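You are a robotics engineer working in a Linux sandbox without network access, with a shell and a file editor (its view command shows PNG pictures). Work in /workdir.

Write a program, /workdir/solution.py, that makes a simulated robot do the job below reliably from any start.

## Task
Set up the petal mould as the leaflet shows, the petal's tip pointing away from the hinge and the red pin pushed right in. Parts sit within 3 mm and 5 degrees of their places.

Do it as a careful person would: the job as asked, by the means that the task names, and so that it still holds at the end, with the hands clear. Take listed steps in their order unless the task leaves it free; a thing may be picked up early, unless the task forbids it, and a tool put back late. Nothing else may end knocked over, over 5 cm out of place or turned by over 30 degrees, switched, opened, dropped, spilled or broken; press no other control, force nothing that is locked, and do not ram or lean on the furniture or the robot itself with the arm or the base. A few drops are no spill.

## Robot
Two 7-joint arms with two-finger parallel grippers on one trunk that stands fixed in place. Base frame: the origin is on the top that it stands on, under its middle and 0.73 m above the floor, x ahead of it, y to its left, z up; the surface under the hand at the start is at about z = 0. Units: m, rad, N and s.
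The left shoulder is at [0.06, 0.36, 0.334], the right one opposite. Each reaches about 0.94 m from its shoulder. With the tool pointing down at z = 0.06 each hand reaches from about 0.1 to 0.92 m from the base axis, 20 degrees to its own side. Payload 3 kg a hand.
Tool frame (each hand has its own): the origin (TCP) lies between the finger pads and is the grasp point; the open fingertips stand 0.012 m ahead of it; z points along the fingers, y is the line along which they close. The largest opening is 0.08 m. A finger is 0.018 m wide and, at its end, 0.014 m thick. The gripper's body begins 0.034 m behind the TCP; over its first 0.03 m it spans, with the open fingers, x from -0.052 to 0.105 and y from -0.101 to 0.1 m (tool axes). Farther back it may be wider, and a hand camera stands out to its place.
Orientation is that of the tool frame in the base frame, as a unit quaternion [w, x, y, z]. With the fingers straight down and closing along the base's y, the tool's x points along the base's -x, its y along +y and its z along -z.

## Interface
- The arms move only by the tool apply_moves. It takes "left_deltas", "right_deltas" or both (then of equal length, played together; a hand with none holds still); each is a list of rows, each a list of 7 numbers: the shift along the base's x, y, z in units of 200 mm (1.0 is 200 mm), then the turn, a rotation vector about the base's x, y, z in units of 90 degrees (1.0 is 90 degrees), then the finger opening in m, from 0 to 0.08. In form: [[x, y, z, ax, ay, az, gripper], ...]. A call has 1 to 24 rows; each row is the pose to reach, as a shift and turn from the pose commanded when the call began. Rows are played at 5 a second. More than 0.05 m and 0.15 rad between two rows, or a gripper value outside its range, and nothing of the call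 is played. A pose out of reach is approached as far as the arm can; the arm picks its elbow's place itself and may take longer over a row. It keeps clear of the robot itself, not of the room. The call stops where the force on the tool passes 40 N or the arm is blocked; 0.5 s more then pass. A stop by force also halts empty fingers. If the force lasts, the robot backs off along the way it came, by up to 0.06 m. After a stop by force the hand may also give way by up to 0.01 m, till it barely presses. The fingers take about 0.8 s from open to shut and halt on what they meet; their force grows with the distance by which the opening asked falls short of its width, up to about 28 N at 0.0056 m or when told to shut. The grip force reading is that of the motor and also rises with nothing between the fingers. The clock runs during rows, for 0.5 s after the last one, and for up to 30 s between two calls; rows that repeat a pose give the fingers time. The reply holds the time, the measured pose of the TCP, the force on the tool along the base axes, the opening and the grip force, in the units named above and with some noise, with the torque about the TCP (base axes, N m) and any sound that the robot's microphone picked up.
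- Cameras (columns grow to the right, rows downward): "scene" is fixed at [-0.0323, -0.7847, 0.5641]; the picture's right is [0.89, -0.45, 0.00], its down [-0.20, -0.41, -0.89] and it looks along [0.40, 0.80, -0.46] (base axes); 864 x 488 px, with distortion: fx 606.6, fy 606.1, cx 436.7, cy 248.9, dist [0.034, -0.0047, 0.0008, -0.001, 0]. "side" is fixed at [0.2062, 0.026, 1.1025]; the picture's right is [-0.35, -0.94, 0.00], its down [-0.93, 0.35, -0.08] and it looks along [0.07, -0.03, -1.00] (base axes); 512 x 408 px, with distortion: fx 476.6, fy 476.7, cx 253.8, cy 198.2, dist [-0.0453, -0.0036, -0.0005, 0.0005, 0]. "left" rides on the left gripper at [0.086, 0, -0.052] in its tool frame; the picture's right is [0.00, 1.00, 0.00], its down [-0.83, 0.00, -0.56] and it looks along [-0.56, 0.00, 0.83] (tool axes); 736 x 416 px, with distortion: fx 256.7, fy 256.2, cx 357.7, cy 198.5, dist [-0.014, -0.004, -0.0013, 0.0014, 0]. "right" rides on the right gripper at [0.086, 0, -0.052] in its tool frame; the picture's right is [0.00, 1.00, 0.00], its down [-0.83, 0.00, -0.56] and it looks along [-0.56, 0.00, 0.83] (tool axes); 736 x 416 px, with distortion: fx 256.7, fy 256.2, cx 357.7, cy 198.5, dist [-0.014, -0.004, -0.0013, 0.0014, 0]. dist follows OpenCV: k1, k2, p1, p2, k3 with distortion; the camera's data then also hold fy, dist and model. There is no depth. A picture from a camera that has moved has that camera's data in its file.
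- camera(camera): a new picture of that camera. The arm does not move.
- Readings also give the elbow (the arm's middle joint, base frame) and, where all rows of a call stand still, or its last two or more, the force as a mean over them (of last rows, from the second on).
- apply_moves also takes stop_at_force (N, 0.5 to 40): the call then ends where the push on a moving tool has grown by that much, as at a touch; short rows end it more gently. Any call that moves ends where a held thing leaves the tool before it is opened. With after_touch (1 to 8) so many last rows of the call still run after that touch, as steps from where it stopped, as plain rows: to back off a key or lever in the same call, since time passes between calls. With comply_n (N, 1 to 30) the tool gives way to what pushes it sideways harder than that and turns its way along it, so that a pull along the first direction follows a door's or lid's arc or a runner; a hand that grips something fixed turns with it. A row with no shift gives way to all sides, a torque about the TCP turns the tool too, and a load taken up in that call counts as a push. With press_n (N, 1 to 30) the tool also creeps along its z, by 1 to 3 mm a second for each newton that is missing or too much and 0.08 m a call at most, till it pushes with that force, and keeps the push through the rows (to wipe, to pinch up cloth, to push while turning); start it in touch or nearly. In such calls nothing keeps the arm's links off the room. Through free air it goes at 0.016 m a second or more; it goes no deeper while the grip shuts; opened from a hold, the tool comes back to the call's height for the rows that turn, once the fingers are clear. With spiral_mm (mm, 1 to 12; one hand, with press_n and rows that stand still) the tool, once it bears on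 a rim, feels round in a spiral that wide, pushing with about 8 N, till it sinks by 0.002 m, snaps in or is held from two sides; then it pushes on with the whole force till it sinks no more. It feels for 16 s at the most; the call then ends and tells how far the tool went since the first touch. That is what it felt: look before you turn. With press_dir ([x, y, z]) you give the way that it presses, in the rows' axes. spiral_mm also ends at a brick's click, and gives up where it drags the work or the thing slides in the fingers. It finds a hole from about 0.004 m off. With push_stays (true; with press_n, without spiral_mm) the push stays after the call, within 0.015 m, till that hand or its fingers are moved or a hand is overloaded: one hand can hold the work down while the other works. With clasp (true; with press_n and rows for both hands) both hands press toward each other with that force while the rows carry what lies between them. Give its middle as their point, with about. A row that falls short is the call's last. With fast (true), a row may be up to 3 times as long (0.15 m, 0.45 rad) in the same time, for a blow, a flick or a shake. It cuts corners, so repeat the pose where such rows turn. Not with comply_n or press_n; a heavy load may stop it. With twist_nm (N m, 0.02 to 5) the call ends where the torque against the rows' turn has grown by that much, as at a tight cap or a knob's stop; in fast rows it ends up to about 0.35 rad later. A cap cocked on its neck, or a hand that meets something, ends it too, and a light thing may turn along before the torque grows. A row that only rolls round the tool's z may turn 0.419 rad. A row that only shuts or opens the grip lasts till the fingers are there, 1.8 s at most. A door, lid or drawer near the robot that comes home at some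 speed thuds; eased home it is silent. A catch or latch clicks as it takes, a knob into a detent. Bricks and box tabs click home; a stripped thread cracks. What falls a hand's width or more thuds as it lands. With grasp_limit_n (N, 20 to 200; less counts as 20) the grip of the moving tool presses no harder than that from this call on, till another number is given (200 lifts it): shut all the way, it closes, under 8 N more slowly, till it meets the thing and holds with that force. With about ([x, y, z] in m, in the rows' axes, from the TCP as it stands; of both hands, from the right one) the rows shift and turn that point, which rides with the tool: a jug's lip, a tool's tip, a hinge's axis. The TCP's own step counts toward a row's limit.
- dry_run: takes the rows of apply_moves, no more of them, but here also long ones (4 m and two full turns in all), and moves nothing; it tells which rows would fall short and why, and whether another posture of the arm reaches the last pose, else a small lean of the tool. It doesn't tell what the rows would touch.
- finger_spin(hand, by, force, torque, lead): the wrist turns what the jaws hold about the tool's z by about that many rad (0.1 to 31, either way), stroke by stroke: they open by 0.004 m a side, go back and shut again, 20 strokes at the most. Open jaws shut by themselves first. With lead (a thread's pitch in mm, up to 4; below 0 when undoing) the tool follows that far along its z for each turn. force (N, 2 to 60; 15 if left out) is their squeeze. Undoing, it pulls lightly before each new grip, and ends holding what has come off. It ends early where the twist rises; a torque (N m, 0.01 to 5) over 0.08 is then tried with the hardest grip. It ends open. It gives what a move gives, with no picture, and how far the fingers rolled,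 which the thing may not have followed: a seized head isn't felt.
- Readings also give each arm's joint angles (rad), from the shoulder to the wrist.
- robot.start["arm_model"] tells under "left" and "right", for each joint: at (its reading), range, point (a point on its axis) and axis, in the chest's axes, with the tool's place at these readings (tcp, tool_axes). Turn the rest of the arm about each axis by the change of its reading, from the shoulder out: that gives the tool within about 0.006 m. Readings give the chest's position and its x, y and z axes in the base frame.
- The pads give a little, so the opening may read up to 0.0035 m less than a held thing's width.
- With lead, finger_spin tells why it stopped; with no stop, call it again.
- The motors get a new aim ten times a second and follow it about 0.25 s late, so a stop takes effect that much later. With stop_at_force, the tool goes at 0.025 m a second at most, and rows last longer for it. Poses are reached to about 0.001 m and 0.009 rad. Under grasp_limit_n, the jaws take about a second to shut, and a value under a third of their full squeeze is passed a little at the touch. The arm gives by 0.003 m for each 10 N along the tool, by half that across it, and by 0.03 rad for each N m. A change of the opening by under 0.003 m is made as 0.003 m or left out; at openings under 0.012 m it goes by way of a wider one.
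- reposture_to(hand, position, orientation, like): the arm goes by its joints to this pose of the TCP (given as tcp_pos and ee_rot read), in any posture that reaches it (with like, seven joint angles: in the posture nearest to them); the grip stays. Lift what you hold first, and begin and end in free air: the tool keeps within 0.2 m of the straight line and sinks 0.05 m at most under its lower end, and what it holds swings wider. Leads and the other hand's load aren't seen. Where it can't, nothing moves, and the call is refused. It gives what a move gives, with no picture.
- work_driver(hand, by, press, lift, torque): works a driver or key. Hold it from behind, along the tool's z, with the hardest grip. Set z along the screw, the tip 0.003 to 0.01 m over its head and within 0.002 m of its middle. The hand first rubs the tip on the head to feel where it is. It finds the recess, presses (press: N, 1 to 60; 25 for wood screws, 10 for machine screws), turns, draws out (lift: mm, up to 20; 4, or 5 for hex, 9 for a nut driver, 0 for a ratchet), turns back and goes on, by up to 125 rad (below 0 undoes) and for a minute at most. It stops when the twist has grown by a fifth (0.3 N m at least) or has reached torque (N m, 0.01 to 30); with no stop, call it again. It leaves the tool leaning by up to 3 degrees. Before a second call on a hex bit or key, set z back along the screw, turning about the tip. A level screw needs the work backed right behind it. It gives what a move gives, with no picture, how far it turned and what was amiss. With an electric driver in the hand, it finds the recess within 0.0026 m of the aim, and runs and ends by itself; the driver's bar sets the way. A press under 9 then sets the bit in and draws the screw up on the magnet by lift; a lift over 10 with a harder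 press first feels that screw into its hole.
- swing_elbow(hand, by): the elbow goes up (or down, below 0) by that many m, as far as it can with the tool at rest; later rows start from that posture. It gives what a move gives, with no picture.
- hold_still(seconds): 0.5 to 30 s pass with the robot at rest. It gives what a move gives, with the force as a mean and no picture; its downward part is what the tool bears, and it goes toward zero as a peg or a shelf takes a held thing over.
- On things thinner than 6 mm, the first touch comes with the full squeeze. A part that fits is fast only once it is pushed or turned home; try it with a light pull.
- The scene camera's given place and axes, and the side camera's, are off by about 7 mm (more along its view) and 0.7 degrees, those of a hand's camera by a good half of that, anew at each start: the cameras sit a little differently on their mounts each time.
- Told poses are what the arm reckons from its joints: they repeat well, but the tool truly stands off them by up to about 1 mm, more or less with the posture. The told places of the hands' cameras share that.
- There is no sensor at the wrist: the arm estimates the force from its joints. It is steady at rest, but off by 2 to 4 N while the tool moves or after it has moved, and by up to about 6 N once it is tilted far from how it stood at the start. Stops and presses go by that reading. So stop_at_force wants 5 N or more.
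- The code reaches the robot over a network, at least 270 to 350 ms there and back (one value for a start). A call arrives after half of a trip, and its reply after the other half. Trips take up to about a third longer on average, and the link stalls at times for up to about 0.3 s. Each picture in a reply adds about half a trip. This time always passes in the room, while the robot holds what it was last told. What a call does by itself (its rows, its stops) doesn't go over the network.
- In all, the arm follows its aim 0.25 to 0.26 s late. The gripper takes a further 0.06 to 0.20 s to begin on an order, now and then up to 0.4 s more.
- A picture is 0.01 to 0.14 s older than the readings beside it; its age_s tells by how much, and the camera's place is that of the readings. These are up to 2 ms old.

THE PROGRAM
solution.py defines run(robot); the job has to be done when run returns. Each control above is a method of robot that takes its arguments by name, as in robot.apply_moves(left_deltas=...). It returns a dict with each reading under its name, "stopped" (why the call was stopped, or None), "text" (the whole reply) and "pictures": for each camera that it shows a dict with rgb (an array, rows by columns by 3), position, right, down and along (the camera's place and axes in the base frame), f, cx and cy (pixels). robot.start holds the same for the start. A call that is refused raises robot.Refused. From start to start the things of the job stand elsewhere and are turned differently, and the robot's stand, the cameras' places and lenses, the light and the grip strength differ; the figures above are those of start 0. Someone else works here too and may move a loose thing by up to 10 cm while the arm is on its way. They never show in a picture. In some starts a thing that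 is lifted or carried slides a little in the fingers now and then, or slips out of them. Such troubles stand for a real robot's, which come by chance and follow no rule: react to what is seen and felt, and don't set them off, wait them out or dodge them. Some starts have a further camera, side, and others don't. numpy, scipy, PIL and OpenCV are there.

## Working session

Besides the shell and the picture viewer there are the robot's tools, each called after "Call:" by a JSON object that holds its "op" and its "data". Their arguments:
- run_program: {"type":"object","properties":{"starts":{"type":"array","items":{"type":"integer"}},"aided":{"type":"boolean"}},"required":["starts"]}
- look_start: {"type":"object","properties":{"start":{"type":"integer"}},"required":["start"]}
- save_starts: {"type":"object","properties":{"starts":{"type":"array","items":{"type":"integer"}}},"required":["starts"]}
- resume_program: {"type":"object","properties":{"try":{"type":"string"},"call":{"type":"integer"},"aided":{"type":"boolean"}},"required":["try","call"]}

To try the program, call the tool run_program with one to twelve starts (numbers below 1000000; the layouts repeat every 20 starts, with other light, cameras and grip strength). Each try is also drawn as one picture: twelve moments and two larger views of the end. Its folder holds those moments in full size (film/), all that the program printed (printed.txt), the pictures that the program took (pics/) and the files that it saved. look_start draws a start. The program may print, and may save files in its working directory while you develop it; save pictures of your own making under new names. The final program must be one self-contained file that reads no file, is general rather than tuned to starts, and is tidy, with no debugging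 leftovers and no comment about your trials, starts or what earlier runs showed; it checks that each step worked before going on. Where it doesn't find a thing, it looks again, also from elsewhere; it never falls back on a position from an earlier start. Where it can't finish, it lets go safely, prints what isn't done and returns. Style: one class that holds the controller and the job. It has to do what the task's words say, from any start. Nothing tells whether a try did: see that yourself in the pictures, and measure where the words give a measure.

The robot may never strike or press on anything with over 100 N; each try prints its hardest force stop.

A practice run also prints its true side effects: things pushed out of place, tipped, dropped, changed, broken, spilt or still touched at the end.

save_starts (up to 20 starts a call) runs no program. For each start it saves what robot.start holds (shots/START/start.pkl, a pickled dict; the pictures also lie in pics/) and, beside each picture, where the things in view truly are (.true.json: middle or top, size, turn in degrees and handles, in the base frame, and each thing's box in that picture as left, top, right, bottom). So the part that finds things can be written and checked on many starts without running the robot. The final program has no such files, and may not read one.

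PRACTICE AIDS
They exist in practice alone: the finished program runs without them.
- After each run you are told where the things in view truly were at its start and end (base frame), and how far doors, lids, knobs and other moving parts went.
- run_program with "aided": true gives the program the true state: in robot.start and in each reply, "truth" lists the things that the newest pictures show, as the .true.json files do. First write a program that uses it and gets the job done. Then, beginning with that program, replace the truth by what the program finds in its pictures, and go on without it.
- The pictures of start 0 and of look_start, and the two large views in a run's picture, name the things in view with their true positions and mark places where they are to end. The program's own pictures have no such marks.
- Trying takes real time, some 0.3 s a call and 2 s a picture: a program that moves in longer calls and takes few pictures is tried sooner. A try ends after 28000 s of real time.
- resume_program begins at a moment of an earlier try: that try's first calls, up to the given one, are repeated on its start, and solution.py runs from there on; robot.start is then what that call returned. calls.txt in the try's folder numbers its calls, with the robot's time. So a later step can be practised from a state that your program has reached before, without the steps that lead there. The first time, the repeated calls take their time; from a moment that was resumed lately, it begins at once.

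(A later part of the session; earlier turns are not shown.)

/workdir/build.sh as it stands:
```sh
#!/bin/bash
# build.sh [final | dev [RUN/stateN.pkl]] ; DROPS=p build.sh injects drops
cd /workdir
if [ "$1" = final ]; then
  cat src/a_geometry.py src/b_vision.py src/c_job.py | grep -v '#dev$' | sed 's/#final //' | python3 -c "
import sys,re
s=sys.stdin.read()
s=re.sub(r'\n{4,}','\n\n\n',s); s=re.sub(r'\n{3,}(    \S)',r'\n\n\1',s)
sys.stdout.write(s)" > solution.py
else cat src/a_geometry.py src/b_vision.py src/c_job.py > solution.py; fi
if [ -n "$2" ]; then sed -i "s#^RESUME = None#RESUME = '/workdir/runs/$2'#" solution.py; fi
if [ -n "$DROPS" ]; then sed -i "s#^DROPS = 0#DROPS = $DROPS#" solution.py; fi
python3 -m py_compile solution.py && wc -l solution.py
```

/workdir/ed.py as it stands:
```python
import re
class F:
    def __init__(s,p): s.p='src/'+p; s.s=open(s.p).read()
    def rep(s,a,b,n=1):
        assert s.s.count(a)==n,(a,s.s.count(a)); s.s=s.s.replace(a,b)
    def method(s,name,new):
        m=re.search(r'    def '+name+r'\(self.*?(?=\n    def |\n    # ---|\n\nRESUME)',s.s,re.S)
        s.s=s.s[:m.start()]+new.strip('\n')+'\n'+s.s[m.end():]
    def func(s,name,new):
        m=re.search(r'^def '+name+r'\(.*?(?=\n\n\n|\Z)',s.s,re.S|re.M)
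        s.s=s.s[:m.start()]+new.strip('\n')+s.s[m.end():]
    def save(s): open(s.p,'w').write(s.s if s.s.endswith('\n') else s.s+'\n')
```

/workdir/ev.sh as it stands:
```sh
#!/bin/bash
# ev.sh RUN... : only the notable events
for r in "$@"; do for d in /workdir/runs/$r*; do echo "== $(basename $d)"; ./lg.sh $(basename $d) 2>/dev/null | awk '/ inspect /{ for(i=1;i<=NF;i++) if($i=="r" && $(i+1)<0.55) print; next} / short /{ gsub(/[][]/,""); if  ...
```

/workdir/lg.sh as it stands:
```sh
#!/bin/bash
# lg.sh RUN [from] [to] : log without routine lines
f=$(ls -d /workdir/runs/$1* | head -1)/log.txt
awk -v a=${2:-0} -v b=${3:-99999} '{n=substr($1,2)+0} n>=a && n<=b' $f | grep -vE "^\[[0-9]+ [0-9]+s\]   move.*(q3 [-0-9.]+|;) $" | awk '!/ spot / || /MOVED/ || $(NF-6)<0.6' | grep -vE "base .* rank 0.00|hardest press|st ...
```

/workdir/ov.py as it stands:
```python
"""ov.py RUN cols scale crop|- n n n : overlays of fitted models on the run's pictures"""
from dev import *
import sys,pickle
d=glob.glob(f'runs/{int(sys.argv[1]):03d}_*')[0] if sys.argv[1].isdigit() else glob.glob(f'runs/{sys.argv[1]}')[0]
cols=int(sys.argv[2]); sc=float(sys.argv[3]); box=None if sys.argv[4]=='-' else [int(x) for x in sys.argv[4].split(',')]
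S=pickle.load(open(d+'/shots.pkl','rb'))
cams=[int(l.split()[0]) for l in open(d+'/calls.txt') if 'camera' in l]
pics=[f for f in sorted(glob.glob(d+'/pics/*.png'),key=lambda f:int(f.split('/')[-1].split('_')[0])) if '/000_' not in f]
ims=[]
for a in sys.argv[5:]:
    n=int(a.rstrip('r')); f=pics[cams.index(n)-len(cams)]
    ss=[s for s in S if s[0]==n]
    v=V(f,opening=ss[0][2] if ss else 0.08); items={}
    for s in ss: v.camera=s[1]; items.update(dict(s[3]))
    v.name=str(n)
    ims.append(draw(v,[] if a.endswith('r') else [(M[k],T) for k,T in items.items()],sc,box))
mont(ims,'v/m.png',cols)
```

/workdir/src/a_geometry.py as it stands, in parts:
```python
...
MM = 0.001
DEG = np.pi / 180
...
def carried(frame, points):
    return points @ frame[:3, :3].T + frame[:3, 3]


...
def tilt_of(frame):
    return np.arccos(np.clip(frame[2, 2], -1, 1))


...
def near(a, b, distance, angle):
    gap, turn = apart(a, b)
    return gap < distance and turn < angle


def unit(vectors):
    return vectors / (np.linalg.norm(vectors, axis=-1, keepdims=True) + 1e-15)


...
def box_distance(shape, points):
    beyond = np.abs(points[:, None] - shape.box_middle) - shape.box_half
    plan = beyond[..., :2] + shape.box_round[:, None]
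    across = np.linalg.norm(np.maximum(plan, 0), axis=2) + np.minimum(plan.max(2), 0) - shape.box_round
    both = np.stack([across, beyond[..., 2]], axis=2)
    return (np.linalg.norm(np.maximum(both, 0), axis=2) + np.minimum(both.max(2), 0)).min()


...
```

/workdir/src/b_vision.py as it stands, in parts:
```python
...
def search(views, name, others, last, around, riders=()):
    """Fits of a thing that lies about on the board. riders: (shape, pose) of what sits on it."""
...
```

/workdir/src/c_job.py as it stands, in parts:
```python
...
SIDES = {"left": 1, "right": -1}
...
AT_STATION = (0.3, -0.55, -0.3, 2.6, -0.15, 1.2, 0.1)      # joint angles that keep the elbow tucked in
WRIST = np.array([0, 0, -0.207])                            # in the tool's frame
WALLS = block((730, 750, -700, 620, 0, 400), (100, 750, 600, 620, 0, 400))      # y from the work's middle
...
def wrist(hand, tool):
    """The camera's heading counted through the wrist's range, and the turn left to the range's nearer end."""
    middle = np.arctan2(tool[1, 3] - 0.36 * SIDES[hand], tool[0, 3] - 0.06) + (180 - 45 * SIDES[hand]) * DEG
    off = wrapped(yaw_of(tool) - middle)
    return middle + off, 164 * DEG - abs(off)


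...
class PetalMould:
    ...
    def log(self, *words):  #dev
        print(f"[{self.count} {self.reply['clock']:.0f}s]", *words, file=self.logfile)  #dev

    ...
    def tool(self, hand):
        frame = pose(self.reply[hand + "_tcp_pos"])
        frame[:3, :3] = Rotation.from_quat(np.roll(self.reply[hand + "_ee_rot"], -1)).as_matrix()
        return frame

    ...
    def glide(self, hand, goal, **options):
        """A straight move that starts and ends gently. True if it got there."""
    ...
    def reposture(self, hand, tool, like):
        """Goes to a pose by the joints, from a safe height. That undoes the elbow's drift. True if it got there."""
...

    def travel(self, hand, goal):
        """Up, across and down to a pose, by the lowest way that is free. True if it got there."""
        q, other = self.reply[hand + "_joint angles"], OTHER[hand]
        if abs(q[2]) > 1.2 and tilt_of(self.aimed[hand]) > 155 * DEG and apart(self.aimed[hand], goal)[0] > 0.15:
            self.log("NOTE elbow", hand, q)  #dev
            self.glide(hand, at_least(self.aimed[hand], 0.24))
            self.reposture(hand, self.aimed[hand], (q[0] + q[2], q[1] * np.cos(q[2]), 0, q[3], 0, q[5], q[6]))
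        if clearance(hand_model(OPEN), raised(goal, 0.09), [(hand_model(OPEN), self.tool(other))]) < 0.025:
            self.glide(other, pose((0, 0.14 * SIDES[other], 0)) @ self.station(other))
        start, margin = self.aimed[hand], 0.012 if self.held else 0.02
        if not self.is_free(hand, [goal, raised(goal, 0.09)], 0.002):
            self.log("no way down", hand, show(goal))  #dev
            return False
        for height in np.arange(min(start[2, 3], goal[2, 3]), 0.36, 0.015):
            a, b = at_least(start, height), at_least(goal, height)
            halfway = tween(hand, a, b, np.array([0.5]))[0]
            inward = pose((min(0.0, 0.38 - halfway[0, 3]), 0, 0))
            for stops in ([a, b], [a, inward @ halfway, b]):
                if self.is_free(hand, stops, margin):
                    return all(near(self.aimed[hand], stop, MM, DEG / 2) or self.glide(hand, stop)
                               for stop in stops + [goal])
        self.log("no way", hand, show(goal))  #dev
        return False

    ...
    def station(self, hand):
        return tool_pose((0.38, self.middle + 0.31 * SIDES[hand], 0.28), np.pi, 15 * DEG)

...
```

```bash
cd /workdir && python3 - <<'E'
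from ed import F
f=F('c_job.py')
f.func('ease','''
def ease(hand, tool):
    """How comfortably an arm takes a pose: below 0 if it can't, 1 at the most.

    A wrist that is bent backwards, or far to one side, would make the elbow swing out.
    """
    *reach, height = carried(tool, WRIST) - (0.06, 0.36 * SIDES[hand], 0.334)
    radius, outward_lean = np.linalg.norm(reach), -tool[:2, 2] @ unit(reach)
    bend, side_lean = radius + 3 * height + 1.3 * outward_lean, abs(tool[:2, 2] @ unit((reach[1], -reach[0])))
    return min(1.0, (wrist(hand, tool)[1] - 6 * DEG) / (25 * DEG), (radius - 0.29) / 0.02, (0.76 - radius) / 0.2,
               (bend + 0.3) / 0.15, (0.45 - side_lean) / 0.15)
''')
f.save()
E
grep -n -A3 "^def unit" src/a_geometry.py; timeout 500 python3 t_tum.py lever 12; python3 t_plan.py | grep -v "^[0-9]*  [0-9]*s"
```

```text
78:def unit(vectors):
79-    return vectors / (np.linalg.norm(vectors, axis=-1, keepdims=True) + 1e-15)
80-
81-
0 [ 443. -268.  -21.] rough lever w8 t20>55 rest15 m0.8/1.4 | IN 10s
1 [ 519. -261.  145.] drag lever | rough lever w8 t20>55 rest15 m-0.5/1.3 | IN 25s
2 [ 450. -272.  113.] drag lever | rough lever w8 t20>55 rest15 m1.0/1.4 | IN 38s
3 [ 400. -264.   40.] rough lever w20 t0>0 rest90 m1.8/2.0 | rough lever w8 t20>55 rest15 m1.0/1.4 | IN 41s
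4 [ 409. -304.   75.] rough lever w8 t20>55 rest15 m0.8/1.4 | IN 11s
5 [ 450. -204.   83.] drag lever | rough lever w8 t20>55 rest15 m0.4/1.4 | IN 29s
6 [ 441. -262.   87.] drag lever | rough lever w8 t20>55 rest15 m1.0/1.4 | IN 30s
7 [ 429. -195.   52.] rough lever w20 t0>0 rest90 m1.8/2.0 | rough lever w8 t20>55 rest15 m0.8/1.4 | IN 34s
8 [ 420. -212.  124.] rough lever w8 t20>55 rest15 m-0.8/1.0 | IN 12s
9 [ 529. -264.   11.] rough lever w20 t0>0 rest90 m1.5/2.0 | rough lever w8 t20>55 rest15 m1.0/1.7 | IN 39s
10 [ 375. -103.  -78.] drag lever | rough lever w8 t20>55 rest15 m1.0/1.5 | IN 22s
11 [ 453. -261.   82.] drag lever | rough lever w8 t20>55 rest15 m1.0/1.4 | IN 23s
0 ASIDE sieve r h0 x40 z13 l0 o72 m2.6 | STUDY deckle | ASIDE deckle l h0 x0 z16 l0 o72 m4.0 15s
1 STUDY deckle | ASIDE deckle l h0 x0 z16 l0 o72 m4.0 3s
2 ASIDE plunger l h15 x0 z42 l10 o34 m2.8 13s
3 STUDY deckle | ASIDE deckle l h0 x0 z16 l0 o72 m4.0 | STUDY lever | ASIDE lever r h180 x-38 z15 l0 o32 m4.0 6s
5 STUDY lever | ASIDE lever r h180 x-38 z15 l0 o32 m4.0 | pin r h0 x-26 z4 l0 o34 m2.4 3s
6 STUDY deckle | ASIDE deckle l h180 x-26 z16 l0 o72 m3.7 5s
8 STUDY grid | ASIDE deckle l h90 x-63 z16 l0 o30 m2.7 23s
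10 STUDY deckle | ASIDE deckle l h0 x0 z16 l0 o72 m4.0 3s
12 STUDY lever | ASIDE lever r h180 x-38 z15 l0 o32 m4.0 | pin r h0 x-26 z4 l0 o34 m2.4 3s
13 ASIDE deckle l h180 x0 z16 l0 o72 m4.0 3s
18 STUDY deckle | ASIDE deckle l h180 x-14 z16 l0 o72 m3.9 3s
```

```bash
cd /workdir && sed -n 246,250p runs/025_start91/calls.txt; cat > solution.py <<'E'
import numpy as np
def run(robot):
    r=robot.start
    print(r["left_tcp_pos"],np.round(r["left_joint angles"],2),r["left_elbow"])
    for by in (0.2,0.2):
        r=robot.swing_elbow(hand="left",by=by)
        print(r["clock"],r["left_tcp_pos"],np.round(r["left_joint angles"],2),r["left_elbow"],r["stopped"]); print([l for l in r["text"].split("\n") if not l.startswith(("left_","right_","chest"))])
E
```

```text
246 547.3 s apply_moves
247 551.4 s apply_moves
248 558.1 s apply_moves
249 560.9 s apply_moves
250 563.0 s apply_moves
```

Call:
{"op": "resume_program", "data": {"try": "runs/025_start91", "call": 248}}

```text
start 91: the program ran to its end; ended at 561 s after 2 calls; force stops 0; side effects: mould lever is still touched; picture: runs/026_start91/film.png
truly, at the start (base frame, m): drain grid middle [0.365, 0.32, 0.023], turned -90.0 degrees; wire sieve plate middle [0.365, -0.26, 0.022], turned -90.0 degrees; petal deckle middle [0.49, 0.38, 0.019], turned 39.0 degrees; petal plunger middle [0.45, 0.052, 0.033], turned 33.0 degrees; press lever middle [0.463, -0.307, 0.03], turned 91.0 degrees; hinge pin middle [0.452, -0.07, 0.027], turned -90.0 degrees; iron weight middle [0.41, -0.137, 0.022], turned 121.0 degrees; petal mould leaflet middle [0.63, 0.005, 0.133], turned -90.0 degrees; blue craft board middle [0.35, 0.03, 0.014], turned -90.0 degrees; mould base middle [0.275, 0.035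, 0.063], turned -90.0 degrees
truly, at the end (base frame, m): drain grid middle [0.275, 0.031, 0.033], turned -90.0 degrees; wire sieve plate middle [0.275, 0.03, 0.04], turned -90.0 degrees; petal deckle middle [0.275, 0.03, 0.053], turned -90.0 degrees; petal plunger middle [0.275, 0.03, 0.067], turned -90.0 degrees; press lever middle [0.445, 0.066, 0.143], turned 61.0 degrees; hinge pin middle [0.451, -0.07, 0.027], turned -89.0 degrees; iron weight middle [0.41, -0.137, 0.022], turned 121.0 degrees; petal mould leaflet middle [0.63, 0.005, 0.133], turned -90.0 degrees; blue craft board middle [0.35, 0.03, 0.014], turned -90.0 degrees; mould base middle [0.275, 0.035, 0.063], turned -90.0 degrees; teal painting shirt middle [0.222, -0.729, 0.032], its own corners (two of the hem, then the upper outer ends) [[0.301, -0.724, 0.001], [0.229, -0.733, 0.001], [0.173, -0.631, 0.001], [0.277, -0.806, 0.001]], the middle of its top edge [0.138, -0.707, 0.005], 20% lying open
[0.4879, 0.1487, 0.1658] [-1.19  0.68  1.43  2.62 -2.86  0.53 -0.96] [0.213, 0.5241, 0.572]
559.2 [0.4878, 0.1486, 0.1659] [-1.19  0.68  1.43  2.62 -2.86  0.53 -0.96] [0.213, 0.5241, 0.572] None
['clock: 559.2', 'left hand out of reach, approached as far as the arm can: row 1', 'head pan, tilt: [-0.068, 1.04]']
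560.4 [0.4878, 0.1485, 0.1659] [-1.19  0.68  1.43  2.62 -2.86  0.53 -0.96] [0.213, 0.5241, 0.572] None
['clock: 560.4', 'left hand out of reach, approached as far as the arm can: row 1', 'head pan, tilt: [-0.068, 1.04]']
```

```bash
cd /workdir && python3 - <<'E'
from ed import F
f=F('c_job.py')
f.rep('''    def travel(self, hand, goal):
''','''    def elbow_near_wall(self, hand):
        return box_distance(WALLS, np.array([self.reply[hand + "_elbow"]]) * (1, 1, 0) - (0, self.middle, 0)) < 0.125

    def travel(self, hand, goal):
''')
f.rep('''        if abs(q[2]) > 1.2 and tilt_of(''','''        if self.elbow_near_wall(hand):
            self.log("NOTE elbow near wall", hand, q)  #dev
            if not self.reposture(hand, self.station(hand), AT_STATION):
                return False
        elif abs(q[2]) > 1.2 and tilt_of(''')
f.rep('''                    return all(near(self.aimed[hand], stop, MM, DEG / 2) or self.glide(hand, stop)
                               for stop in stops + [goal])
''','''                    return all(near(self.aimed[hand], stop, MM, DEG / 2)
                               or not self.elbow_near_wall(hand) and self.glide(hand, stop) for stop in stops + [goal])
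''')
f.save()
E
python3 - <<'E'
import glob,re,numpy as np
for f in sorted(glob.glob('/workdir/runs/02[1-3]*/log.txt')):
    t=open(f).read(); mid=float(re.search(r'calibrated left \[.*?\] \[[\d.]+, ([-\d.]+)',t)[1])
    e=[int(m[1])-mid for m in re.finditer(r'move left .* elbow \[-?\d+, (-?\d+)',t)]
    print(f.split('/')[3],mid,round(max(e)),end=' | ')
E
./build.sh dev 023_start91/state206.pkl
```

```text
021_start80 33.9 370 | 021_start83 -15.2 414 | 021_start85 34.5 372 | 021_start88 34.8 369 | 022_start81 34.3 390 | 022_start82 35.7 410 | 022_start84 35.3 317 | 022_start86 33.9 396 | 023_start84 35.3 385 | 023_start87 35.3 367 | 023_start89 35.2 390 | 023_start90 34.0 370 | 023_start91 34.9 369 | 1764 solution.py
```

Call:
{"op": "resume_program", "data": {"try": "runs/023_start91", "call": 206}}

```text
start 91: the program ran to its end; ended at 735 s after 139 calls; force stops 0; side effects: none; picture: runs/027_start91/film.png
truly, at the start (base frame, m): drain grid middle [0.365, 0.32, 0.023], turned -90.0 degrees; wire sieve plate middle [0.365, -0.26, 0.022], turned -90.0 degrees; petal deckle middle [0.49, 0.38, 0.019], turned 39.0 degrees; petal plunger middle [0.45, 0.052, 0.033], turned 33.0 degrees; press lever middle [0.463, -0.307, 0.03], turned 91.0 degrees; hinge pin middle [0.452, -0.07, 0.027], turned -90.0 degrees; iron weight middle [0.41, -0.137, 0.022], turned 121.0 degrees; petal mould leaflet middle [0.63, 0.005, 0.133], turned -90.0 degrees; blue craft board middle [0.35, 0.03, 0.014], turned -90.0 degrees; mould base middle [0.275, 0.035, 0.063], turned -90.0 degrees
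truly, at the end (base frame, m): drain grid middle [0.275, 0.031, 0.033], turned -90.0 degrees; wire sieve plate middle [0.275, 0.03, 0.04], turned -90.0 degrees; petal deckle middle [0.275, 0.03, 0.053], turned -90.0 degrees; petal plunger middle [0.275, 0.03, 0.067], turned -90.0 degrees; press lever middle [0.275, 0.043, 0.112], turned -90.0 degrees; hinge pin middle [0.27, 0.134, 0.102], turned -90.0 degrees; iron weight middle [0.276, -0.051, 0.123], turned 30.0 degrees; mould base middle [0.275, 0.035, 0.063], turned -90.0 degrees; blue craft board middle [0.35, 0.03, 0.014], turned -90.0 degrees; petal mould leaflet middle [0.63, 0.005, 0.133], turned -90.0 degrees
```

```bash
cd /workdir && ./ev.sh 027_; sed -n '/put aside/,/state saved/p' runs/027_start91/log.txt | sed -E 's/err \[[^]]*\]//; s/F \[[^]]*\]//' | cut -c1-190 | head -8; DROPS=0.8 ./build.sh
```

```text
== 027_start91
208 NOTE study lever
212 spot lever [382,-58,16,-37,103,-104] r 0.57 M
212 way lever right [93,-6,39,-84,-84,-58] 0.024 0.81 ROUGH
216 spot lever [394,-74,16,37,-104,-105] r 0.81 M
216 NOTE drag lever [-70. -57.  -0.]
229 NOTE study lever
233 way lever left [93,6,39,83,-83,58] 0.024 0.08 ROUGH
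245 aside lever False
245 NOTE put aside lever [420,347,11,5,-20,-148]
[245 539s] NOTE put aside lever [420.0, 347.5, 11.2, 5.3, -20.0, -148.8]
[246 545s]   move left 8 [228.7, -156.0, 181.3, 68.6, 147.0, -11.8]   w 0.0068 q [1.36, 0.14, -0.12, 2.44, -0.38, 0.26, 0.72] elbow [96, 240, 636] ; 
[247 550s]   move left 18 [338.5, 303.3, 181.0, -63.9, -110.4, -34.0]   w 0.0068 q [0.84, 0.03, -0.34, 2.55, -0.44, 1.47, -0.29] elbow [138, 314, 648] ; 
[248 552s]   move left 7 [337.9, 303.3, 78.6, -63.9, -110.4, -34.0]   w 0.0068 q [0.89, 0.34, -0.38, 2.54, -0.38, 1.18, -0.27] elbow [195, 242, 607] ; 
[249 552s] held 249 slid [-2.3, 0.5, 0.7, 0.1, -0.5, 0.0] rank 0.65 e 0.78 c 0.95 s 0.58
[250 556s]   move left 4 [337.6, 303.4, 76.1, -63.6, -110.2, -34.4]   w 0.0068 q [0.89, 0.35, -0.38, 2.53, -0.38, 1.18, -0.26] elbow [197, 239, 605] ; 
[251 558s]   move left 4 [337.8, 303.6, 54.4, -63.5, -110.2, -34.3]   w 0.0068 q [0.88, 0.42, -0.36, 2.52, -0.36, 1.13, -0.26] elbow [210, 225, 591] ; 
[252 559s]   move left 1 [337.7, 303.7, 54.4, -63.5, -110.2, -34.3]   w 0.0177 q [0.88, 0.42, -0.36, 2.52, -0.36, 1.13, -0.26] elbow [210, 225, 591] ; 
1764 solution.py
```

Call:
{"op": "run_program", "data": {"starts": [92,93,94,95,96,97]}}

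```text
start 92: the program ran to its end; ended at 1070 s after 415 calls; force stops 0; side effects: none; picture: runs/028_start92/film.png
truly, at the start (base frame, m): drain grid middle [0.365, 0.32, 0.023], turned -90.0 degrees; wire sieve plate middle [0.365, -0.26, 0.022], turned -90.0 degrees; petal deckle middle [0.477, 0.332, 0.019], turned -124.0 degrees; petal plunger middle [0.411, 0.088, 0.033], turned -157.0 degrees; press lever middle [0.443, -0.2, 0.03], turned 87.0 degrees; hinge pin middle [0.452, -0.07, 0.027], turned -90.0 degrees; iron weight middle [0.406, -0.015, 0.022], turned 144.0 degrees; petal mould leaflet middle [0.625, 0.03, 0.133], turned -90.0 degrees; blue craft board middle [0.35, 0.03, 0.014], turned -90.0 degrees; mould base middle [0.275, 0.035, 0.063], turned -90.0 degrees
truly, at the end (base frame, m): drain grid middle [0.275, 0.03, 0.033], turned 90.0 degrees; wire sieve plate middle [0.275, 0.031, 0.04], turned -90.0 degrees; petal deckle middle [0.275, 0.03, 0.053], turned -90.0 degrees; petal plunger middle [0.275, 0.03, 0.067], turned -89.0 degrees; press lever middle [0.275, 0.043, 0.112], turned -90.0 degrees; hinge pin middle [0.27, 0.135, 0.102], turned -90.0 degrees; iron weight middle [0.275, -0.051, 0.123], turned 42.0 degrees; mould base middle [0.275, 0.035, 0.063], turned -90.0 degrees; blue craft board middle [0.35, 0.03, 0.014], turned -90.0 degrees; petal mould leaflet middle [0.625, 0.03, 0.133], turned -90.0 degrees

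start 93: the program ran to its end; ended at 985 s after 405 calls; force stops 0; side effects: none; picture: runs/028_start93/film.png
truly, at the start (base frame, m): drain grid middle [0.365, 0.32, 0.023], turned -90.0 degrees; wire sieve plate middle [0.365, -0.26, 0.022], turned -90.0 degrees; petal deckle middle [0.494, 0.335, 0.019], turned -96.0 degrees; petal plunger middle [0.408, 0.082, 0.033], turned -51.0 degrees; press lever middle [0.437, -0.345, 0.03], turned 78.0 degrees; hinge pin middle [0.452, -0.07, 0.027], turned -90.0 degrees; iron weight middle [0.394, -0.023, 0.022], turned -180.0 degrees; petal mould leaflet middle [0.631, 0.028, 0.133], turned -90.0 degrees
truly, at the end (base frame, m): drain grid middle [0.275, 0.03, 0.033], turned -90.0 degrees; wire sieve plate middle [0.275, 0.03, 0.04], turned -90.0 degrees; petal deckle middle [0.274, 0.031, 0.053], turned -90.0 degrees; petal plunger middle [0.274, 0.03, 0.067], turned -90.0 degrees; press lever middle [0.275, 0.043, 0.112], turned -90.0 degrees; hinge pin middle [0.27, 0.135, 0.102], turned 90.0 degrees; iron weight middle [0.275, -0.051, 0.123], turned 89.0 degrees; mould base middle [0.275, 0.035, 0.063], turned -90.0 degrees; blue craft board middle [0.35, 0.03, 0.014], turned -90.0 degrees; petal mould leaflet middle [0.631, 0.028, 0.133], turned -90.0 degrees

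start 94: the program ran to its end; ended at 1309 s after 287 calls; force stops 0; side effects: none; picture: runs/028_start94/film.png
truly, at the start (base frame, m): drain grid middle [0.365, 0.32, 0.023], turned -90.0 degrees; wire sieve plate middle [0.365, -0.26, 0.022], turned -90.0 degrees; petal deckle middle [0.486, 0.326, 0.019], turned 51.0 degrees; petal plunger middle [0.45, 0.129, 0.033], turned -90.0 degrees; press lever middle [0.465, -0.247, 0.03], turned -90.0 degrees; hinge pin middle [0.452, -0.07, 0.027], turned -90.0 degrees; iron weight middle [0.487, -0.011, 0.022], turned -70.0 degrees; petal mould leaflet middle [0.625, 0.03, 0.133], turned -90.0 degrees; blue craft board middle [0.35, 0.03, 0.014], turned -90.0 degrees; mould base middle [0.275, 0.035, 0.063], turned -90.0 degrees
truly, at the end (base frame, m): drain grid middle [0.409, 0.292, 0.037], turned -94.0 degrees; wire sieve plate middle [0.365, -0.26, 0.022], turned -90.0 degrees; petal deckle middle [0.487, 0.326, 0.019], turned 52.0 degrees; petal plunger middle [0.45, 0.129, 0.033], turned -90.0 degrees; press lever middle [0.465, -0.247, 0.03], turned -90.0 degrees; hinge pin middle [0.452, -0.07, 0.027], turned -90.0 degrees; iron weight middle [0.487, -0.011, 0.022], turned -70.0 degrees; mould base middle [0.275, 0.035, 0.063], turned -90.0 degrees; blue craft board middle [0.35, 0.03, 0.014], turned -90.0 degrees; petal mould leaflet middle [0.625, 0.03, 0.133], turned -90.0 degrees
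Stopped: the grid could not be put in. Not in place: grid, sieve, deckle, plunger, lever, pin, weight

start 95: the program ran to its end; ended at 1452 s after 539 calls; force stops 0; side effects: none; picture: runs/028_start95/film.png
truly, at the start (base frame, m): drain grid middle [0.365, 0.32, 0.023], turned -90.0 degrees; wire sieve plate middle [0.365, -0.26, 0.022], turned -90.0 degrees; petal deckle middle [0.474, 0.379, 0.019], turned -120.0 degrees; petal plunger middle [0.397, 0.117, 0.033], turned 132.0 degrees; press lever middle [0.465, -0.247, 0.03], turned -90.0 degrees; hinge pin middle [0.452, -0.07, 0.027], turned -90.0 degrees; iron weight middle [0.403, 0.007, 0.022], turned 81.0 degrees; petal mould leaflet middle [0.634, 0.001, 0.133], turned -91.0 degrees; blue craft board middle [0.35, 0.03, 0.014], turned -90.0 degrees; mould base middle [0.275, 0.035, 0.063], turned -90.0 degrees
truly, at the end (base frame, m): drain grid middle [0.275, 0.031, 0.033], turned -90.0 degrees; wire sieve plate middle [0.275, 0.03, 0.04], turned -90.0 degrees; petal deckle middle [0.275, 0.03, 0.053], turned -90.0 degrees; petal plunger middle [0.275, 0.03, 0.067], turned -89.0 degrees; press lever middle [0.274, 0.043, 0.112], turned -90.0 degrees; hinge pin middle [0.27, 0.135, 0.102], turned -90.0 degrees; iron weight middle [0.275, -0.05, 0.123], turned 20.0 degrees; mould base middle [0.275, 0.035, 0.063], turned -90.0 degrees; blue craft board middle [0.35, 0.03, 0.014], turned -90.0 degrees; petal mould leaflet middle [0.634, 0.001, 0.133], turned -91.0 degrees

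start 96: the program ran to its end; ended at 1311 s after 538 calls; force stops 1, the hardest at 40 N; side effects: mould lever was dropped, not set down; mould deckle was dropped, not set down; picture: runs/028_start96/film.png
truly, at the start (base frame, m): drain grid middle [0.365, 0.42, 0.023], turned -90.0 degrees; wire sieve plate middle [0.365, -0.16, 0.022], turned -90.0 degrees; petal deckle middle [0.472, 0.462, 0.019], turned 73.0 degrees; petal plunger middle [0.389, 0.239, 0.033], turned 69.0 degrees; press lever middle [0.511, -0.173, 0.03], turned 143.0 degrees; hinge pin middle [0.452, 0.03, 0.027], turned -90.0 degrees; iron weight middle [0.364, -0.045, 0.022], turned -83.0 degrees; petal mould leaflet middle [0.625, 0.13, 0.133], turned -90.0 degrees; blue craft board middle [0.35, 0.13, 0.014], turned -90.0 degrees; mould base middle [0.275, 0.135, 0.063], turned -90.0 degrees
truly, at the end (base frame, m): drain grid middle [0.276, 0.131, 0.033], turned 90.0 degrees; wire sieve plate middle [0.275, 0.13, 0.04], turned 90.0 degrees; petal deckle middle [0.276, 0.13, 0.053], turned -90.0 degrees; petal plunger middle [0.275, 0.13, 0.067], turned -90.0 degrees; press lever middle [0.275, 0.142, 0.112], turned -90.0 degrees; hinge pin middle [0.271, 0.235, 0.102], turned -90.0 degrees; iron weight middle [0.275, 0.049, 0.123], turned 22.0 degrees; mould base middle [0.275, 0.135, 0.063], turned -90.0 degrees; blue craft board middle [0.35, 0.13, 0.014], turned -90.0 degrees; petal mould leaflet middle [0.625, 0.13, 0.133], turned -90.0 degrees

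start 97: the program ran to its end; ended at 839 s after 374 calls; force stops 0; side effects: none; picture: runs/028_start97/film.png
truly, at the start (base frame, m): drain grid middle [0.365, 0.32, 0.023], turned -90.0 degrees; wire sieve plate middle [0.365, -0.26, 0.022], turned -90.0 degrees; petal deckle middle [0.498, 0.356, 0.019], turned 35.0 degrees; petal plunger middle [0.429, 0.149, 0.033], turned 89.0 degrees; press lever middle [0.492, -0.305, 0.03], turned -96.0 degrees; hinge pin middle [0.452, -0.07, 0.027], turned -90.0 degrees; iron weight middle [0.401, 0.031, 0.022], turned 10.0 degrees; petal mould leaflet middle [0.628, 0.051, 0.133], turned -89.0 degrees; blue craft board middle [0.35, 0.03, 0.014], turned -90.0 degrees; mould base middle [0.275, 0.035, 0.063], turned -90.0 degrees
truly, at the end (base frame, m): drain grid middle [0.274, 0.03, 0.033], turned 90.0 degrees; wire sieve plate middle [0.275, 0.031, 0.04], turned -90.0 degrees; petal deckle middle [0.275, 0.03, 0.053], turned -90.0 degrees; petal plunger middle [0.275, 0.03, 0.067], turned -89.0 degrees; press lever middle [0.275, 0.042, 0.112], turned -90.0 degrees; hinge pin middle [0.27, 0.135, 0.102], turned -90.0 degrees; iron weight middle [0.274, -0.051, 0.123], turned -40.0 degrees; mould base middle [0.275, 0.035, 0.063], turned -90.0 degrees; blue craft board middle [0.35, 0.03, 0.014], turned -90.0 degrees; petal mould leaflet middle [0.628, 0.051, 0.133], turned -89.0 degrees
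```

```bash
cd /workdir; ./ev.sh 028_start94 | head -60; grep -c "NOTE dropping" runs/028*/log.txt
```

```text
== 028_start94
34 NOTE dropping grid
41 spot grid [408,281,19,-21,-20,86] r 0.80 M
41 NOTE study grid
45 way grid left [-43,-0,4,-149,6,-26] 0.069 0.3 ROUGH
63 NOTE study grid
67 way grid left [-50,-0,4,-149,6,-26] 0.069 0.32 ROUGH
85 NOTE study grid
90 way grid left [-50,-0,4,-149,6,-26] 0.069 -0.19 ROUGH
94 way grid left [57,0,3,7,-155,-39] 0.069 -0.57 ROUGH
112 NOTE study grid
116 way grid left [-50,0,4,-149,6,-26] 0.069 -0.66 ROUGH
120 way grid left [57,0,3,7,-155,-39] 0.061 -0.79 ROUGH
138 NOTE study grid
142 way grid left [-54,-0,4,7,155,40] 0.069 -0.4 ROUGH
159 spot grid [406,290,19,0,0,78] r 0.06 e 0.20 c 0.28 s 0.97 
159 spot grid [647,249,82,24,7,162] r 0.16 M
159 NOTE study grid
164 spot grid [408,291,19,0,0,86] r 0.09 e 0.17 c 0.54 s 0.94 
164 way grid left [-46,-0,4,7,155,40] 0.069 -0.34 ROUGH
169 spot grid [431,289,18,0,0,85] r 0.05 M
173 spot grid [416,289,19,0,0,85] r 0.03 e 0.20 c 0.14 s 0.93 
173 spot grid [622,216,19,0,0,7] r 0.25 M
173 NOTE study grid
177 spot grid [432,289,18,0,0,86] r 0.06 M
177 way grid left [-46,-0,4,7,155,40] 0.069 -0.84 ROUGH
182 spot grid [431,290,18,0,0,85] r 0.05 M
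186 spot grid [416,289,19,0,0,86] r 0.03 M
186 spot grid [637,252,86,21,9,163] r 0.12 M
186 NOTE study grid
190 spot grid [425,289,18,0,0,86] r 0.11 M
190 way grid left [-46,-0,4,7,155,40] 0.069 -1.34 ROUGH
194 spot grid [435,345,19,0,0,86] r 0.05 M
198 spot grid [407,289,19,0,0,77] r 0.05 e 0.21 c 0.26 s 0.96 
198 spot grid [621,217,19,0,0,7] r 0.20 M
198 NOTE study grid
203 spot grid [408,291,19,0,0,86] r 0.08 e 0.15 c 0.54 s 0.94 
203 way grid left [-50,-0,4,-149,6,-26] 0.069 -1.36 ROUGH
207 spot grid [431,289,18,0,0,86] r 0.07 M
211 spot grid [539,145,16,-1,-8,92] r 0.06 M
211 spot grid [622,216,19,0,0,7] r 0.26 M
211 NOTE study grid
215 spot grid [432,289,19,0,0,86] r 0.06 M
215 way grid left [57,0,3,7,-155,-40] 0.061 -1.64 ROUGH
220 spot grid [431,290,18,0,0,85] r 0.05 M
224 spot grid [412,282,19,0,0,72] r 0.02 M
224 spot grid [621,217,19,0,0,6] r 0.23 M
224 NOTE study grid
228 spot grid [425,289,18,0,0,86] r 0.11 M
228 way grid left [-46,-0,4,7,155,40] 0.069 -1.84 ROUGH
232 spot grid [431,289,18,0,0,85] r 0.05 M
236 spot grid [545,235,87,-1,-3,-0] r 0.03 M
236 spot grid [651,248,81,23,10,163] r 0.18 M
236 NOTE study grid
241 spot grid [406,260,19,0,0,86] r 0.08 M
241 way grid left [-50,-0,4,-149,6,-26] 0.069 -1.86 ROUGH
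245 spot grid [430,289,18,0,0,86] r 0.08 M
249 spot grid [421,273,19,0,0,86] r 0.03 M
249 spot grid [635,253,88,22,10,163] r 0.11 M
249 NOTE study grid
runs/028_start92/log.txt:6
runs/028_start93/log.txt:5
runs/028_start94/log.txt:1
runs/028_start95/log.txt:7
runs/028_start96/log.txt:6
runs/028_start97/log.txt:6
```

```bash
cd /workdir && sed -n '/^\[41 /,/^\[63 /p' runs/028_start94/log.txt | sed -E 's/ q \[.*elbow \[[^]]*\]//; s/err \[[^]]*\]//' | cut -c1-170 | sed -n 5,22p; grep -E "^\[(14[0-9]|15[0-9]) " runs/028_start94/log.txt | grep -v "  move\|repos" | cut -c1-150;  python3 ov.py 028_start94 3 0.6 - 45 49 53 159 164 169
```

```text
[44 164s]   move left 5 [408.9, 281.7, 115.8, -122.1, -122.3, -10.2]  F [-2.4, 0.4, -1.8] w 0.0799 ; 
[45 164s] spot grid 45 [408.4, 282.5, 21.1, -22.4, -22.2, 86.7] rank 0.80 e 0.90 c 1.00 s 0.99 
[45 164s] way grid left [-43.2, -0.3, 4.5, -149.5, 6.6, -26.2] 0.069 0.3 ROUGH
[46 172s]   move left 5 [358.7, 283.6, 116.8, -124.1, -120.8, -10.6]  F [0.2, 0.2, -0.7] w 0.0799 ; 
[48 175s]   move left 5 [408.4, 282.4, 116.7, -124.1, -120.8, -10.6]  F [-0.3, -0.5, -1.4] w 0.0799 ; 
[49 175s] spot grid 49 [408.3, 282.5, 21.4, -22.4, -22.3, 86.7] rank 0.78 e 0.88 c 1.00 s 0.99 
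[50 181s]   move left 1 [408.3, 282.4, 116.7, -124.1, -120.8, -10.6]  F [-0.3, -0.6, -1.5] w 0.069 ; 
[51 183s]   move left 4 [408.4, 282.3, 123.0, -124.1, -120.8, -10.6]  F [-0.7, 0.5, 0.3] w 0.069 ; 
[52 185s]   move left 5 [404.9, 225.2, 122.5, -117.7, -115.5, -20.6]  F [0.2, 0.3, -0.5] w 0.069 ; 
[53 186s]   move left 5 [405.2, 226.0, 62.7, -117.7, -115.5, -20.6]  F [-0.6, 0.5, 0.0] w 0.069 ; 
[54 189s]   move left 5 [405.7, 239.1, 25.5, -117.7, -115.5, -20.6]  F [-0.8, 0.1, -1.2] w 0.069 ; 
[55 189s] check 55 [0.2, -0.8, -0.0, 0.5, 0.1, 0.0] rank 0.82 e 0.88 c 1.00 s 0.78
[56 192s]   move left 1 [406.1, 238.6, 27.3, -118.2, -115.1, -20.3]  F [-1.6, 1.3, 5.8] w 0.0337 ; 
[57 194s]   move left 1 [406.2, 238.0, 28.8, -118.3, -115.3, -19.9]  F [0.0, -0.1, -1.0] w 0.0694 ; 
[58 196s]   move left 5 [405.5, 226.2, 62.8, -118.1, -114.9, -20.6]  F [-0.6, 0.9, -0.3] w 0.0694 ; 
[59 198s]   move left 8 [405.1, 226.1, 210.4, -118.1, -114.9, -20.6]  F [-0.6, 1.1, -2.2] w 0.0694 ; 
[60 201s]   reposture left [-0.0, 0.0, 0.1, -0.1, 0.1, -0.4] q [0.3, -0.5, -0.25, 2.66, -0.1, 1.24, 0.15] ; 
[61 202s]   move left 1 [380.0, 344.3, 279.8, 0.3, -164.9, -0.2]  F [-0.6, -1.5, -0.6] w 0.0799 ; 
[142 384s] spot grid 142 [409.4, 289.2, 21.9, -23.3, -21.9, 84.5] rank 0.80 e 0.90 c 1.00 s 1.00 
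[142 384s] way grid left [-54.0, -0.3, 4.5, 7.1, 155.3, 40.4] 0.069 -0.4 ROUGH
[146 399s] spot grid 146 [409.4, 289.2, 22.2, -23.9, -21.9, 84.2] rank 0.75 e 0.85 c 1.00 s 0.99 
[151 415s] check 151 [0.2, 0.4, 0.3, 0.5, -0.6, -0.0] rank 0.16 e 0.83 c 0.19 s 1.00
[159 429s] spot grid 158 [406.2, 290.0, 19.0, 0.0, -0.0, 78.2] rank 0.06 e 0.20 c 0.28 s 0.97 
[159 429s] spot grid 158 [647.9, 249.5, 82.5, 24.7, 7.8, 162.7] rank 0.16 e 0.40 c 0.87 s 1.00 MOVED
[159 429s] state saved
[159 429s] NOTE study gridTraceback (most recent call last):
  File "/workdir/ov.py", line 11, in <module>
    n=int(a.rstrip('r')); f=pics[cams.index(n)-len(cams)]
                                 ~~~~~~~~~~^^^
ValueError: 53 is not in list
```

View /workdir/v/m.png

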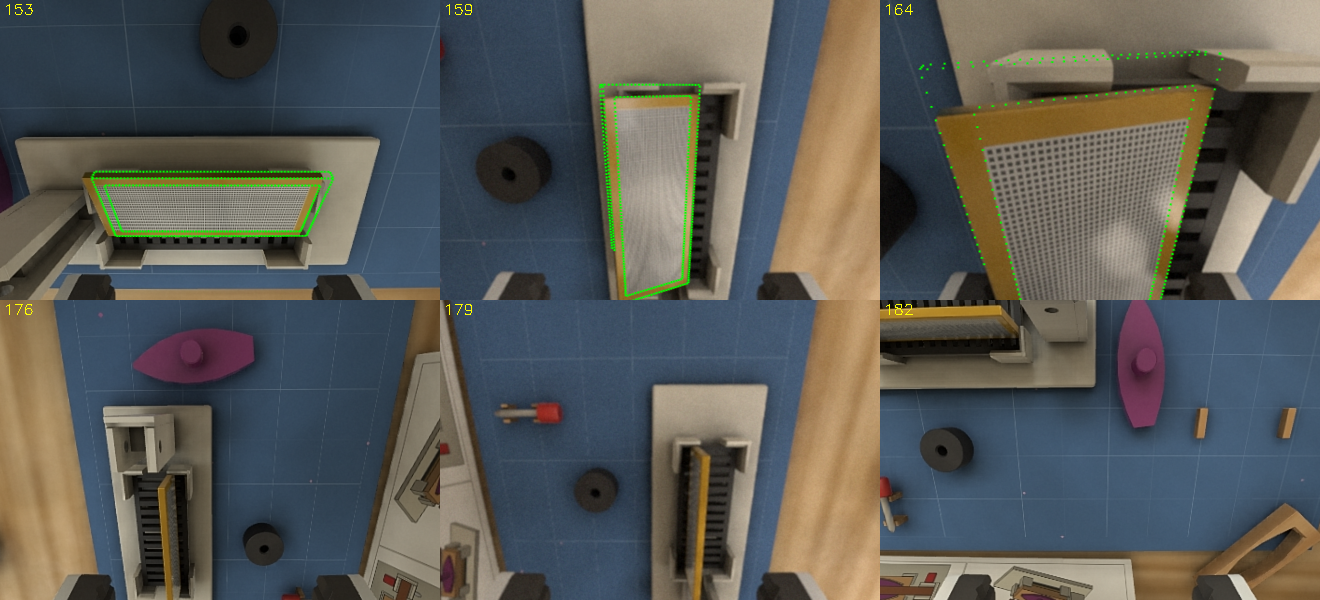

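```bash
cd /workdir && wc -l src/*.py solution.py && cat build.sh && cat ev.sh lg.sh && ls runs | tail -12
```

```text
   276 src/a_geometry.py
   437 src/b_vision.py
  1051 src/c_job.py
  1764 solution.py
  3528 total
#!/bin/bash
# build.sh [final | dev [RUN/stateN.pkl]] ; DROPS=p build.sh injects drops
cd /workdir
if [ "$1" = final ]; then
  cat src/a_geometry.py src/b_vision.py src/c_job.py | grep -v '#dev$' | sed 's/#final //' | python3 -c "
import sys,re
s=sys.stdin.read()
s=re.sub(r'\n{4,}','\n\n\n',s); s=re.sub(r'\n{3,}(    \S)',r'\n\n\1',s)
sys.stdout.write(s)" > solution.py
else cat src/a_geometry.py src/b_vision.py src/c_job.py > solution.py; fi
if [ -n "$2" ]; then sed -i "s#^RESUME = None#RESUME = '/workdir/runs/$2'#" solution.py; fi
if [ -n "$DROPS" ]; then sed -i "s#^DROPS = 0#DROPS = $DROPS#" solution.py; fi
python3 -m py_compile solution.py && wc -l solution.py
#!/bin/bash
# ev.sh RUN... : only the notable events
for r in "$@"; do for d in /workdir/runs/$r*; do echo "== $(basename $d)"; ./lg.sh $(basename $d) 2>/dev/null | awk '/ inspect /{ for(i=1;i<=NF;i++) if($i=="r" && $(i+1)<0.55) print; next} / short /{ gsub(/[][]/,""); if ($3>2) print; next} /left the tool|blocked|passed its|TEXT|aside|no way|refused|MOVED|pinched|NOTE|ROUGH| spot .* r 0\.[0-4]| check .* e 0\.[0-4]| held .* e 0\.[0-4]/' | sed -E 's/ err \[[^]]*\] F \[[^]]*\]//; s/; the commanded.*//; s/\.[0-9]([],])/\1/g; s/ e 0.* MOVED/ M/; s/\(the read.*//; s/(spot [a-z]+) [0-9]+/\1/; s/STOP row [0-9]+ +//' | grep -v "heard: thud" | awk '!(/ M$/ && $1<30)' | cut -c1-110; done; done
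#!/bin/bash
# lg.sh RUN [from] [to] : log without routine lines
f=$(ls -d /workdir/runs/$1* | head -1)/log.txt
awk -v a=${2:-0} -v b=${3:-99999} '{n=substr($1,2)+0} n>=a && n<=b' $f | grep -vE "^\[[0-9]+ [0-9]+s\]   move.*(q3 [-0-9.]+|;) $" | awk '!/ spot / || /MOVED/ || $(NF-6)<0.6' | grep -vE "base .* rank 0.00|hardest press|stops so far|head pan" | sed -E 's/, /,/g; s/rank/r/; s/ q7? .*stopped in/ STOP/; s/\((left|right) hand\): the//; s/np.float64//g; s/^\[([0-9]+) [0-9]+s\] +/\1 /; s/-0\.0([],])/0\1/g; s/\.0([],])/\1/g; s/^([0-9]+) (base|held|check) [0-9]+/\1 \2/' | cut -c1-170
023_start90
023_start91
024_start91
025_start91
026_start91
027_start91
028_start92
028_start93
028_start94
028_start95
028_start96
028_start97
```

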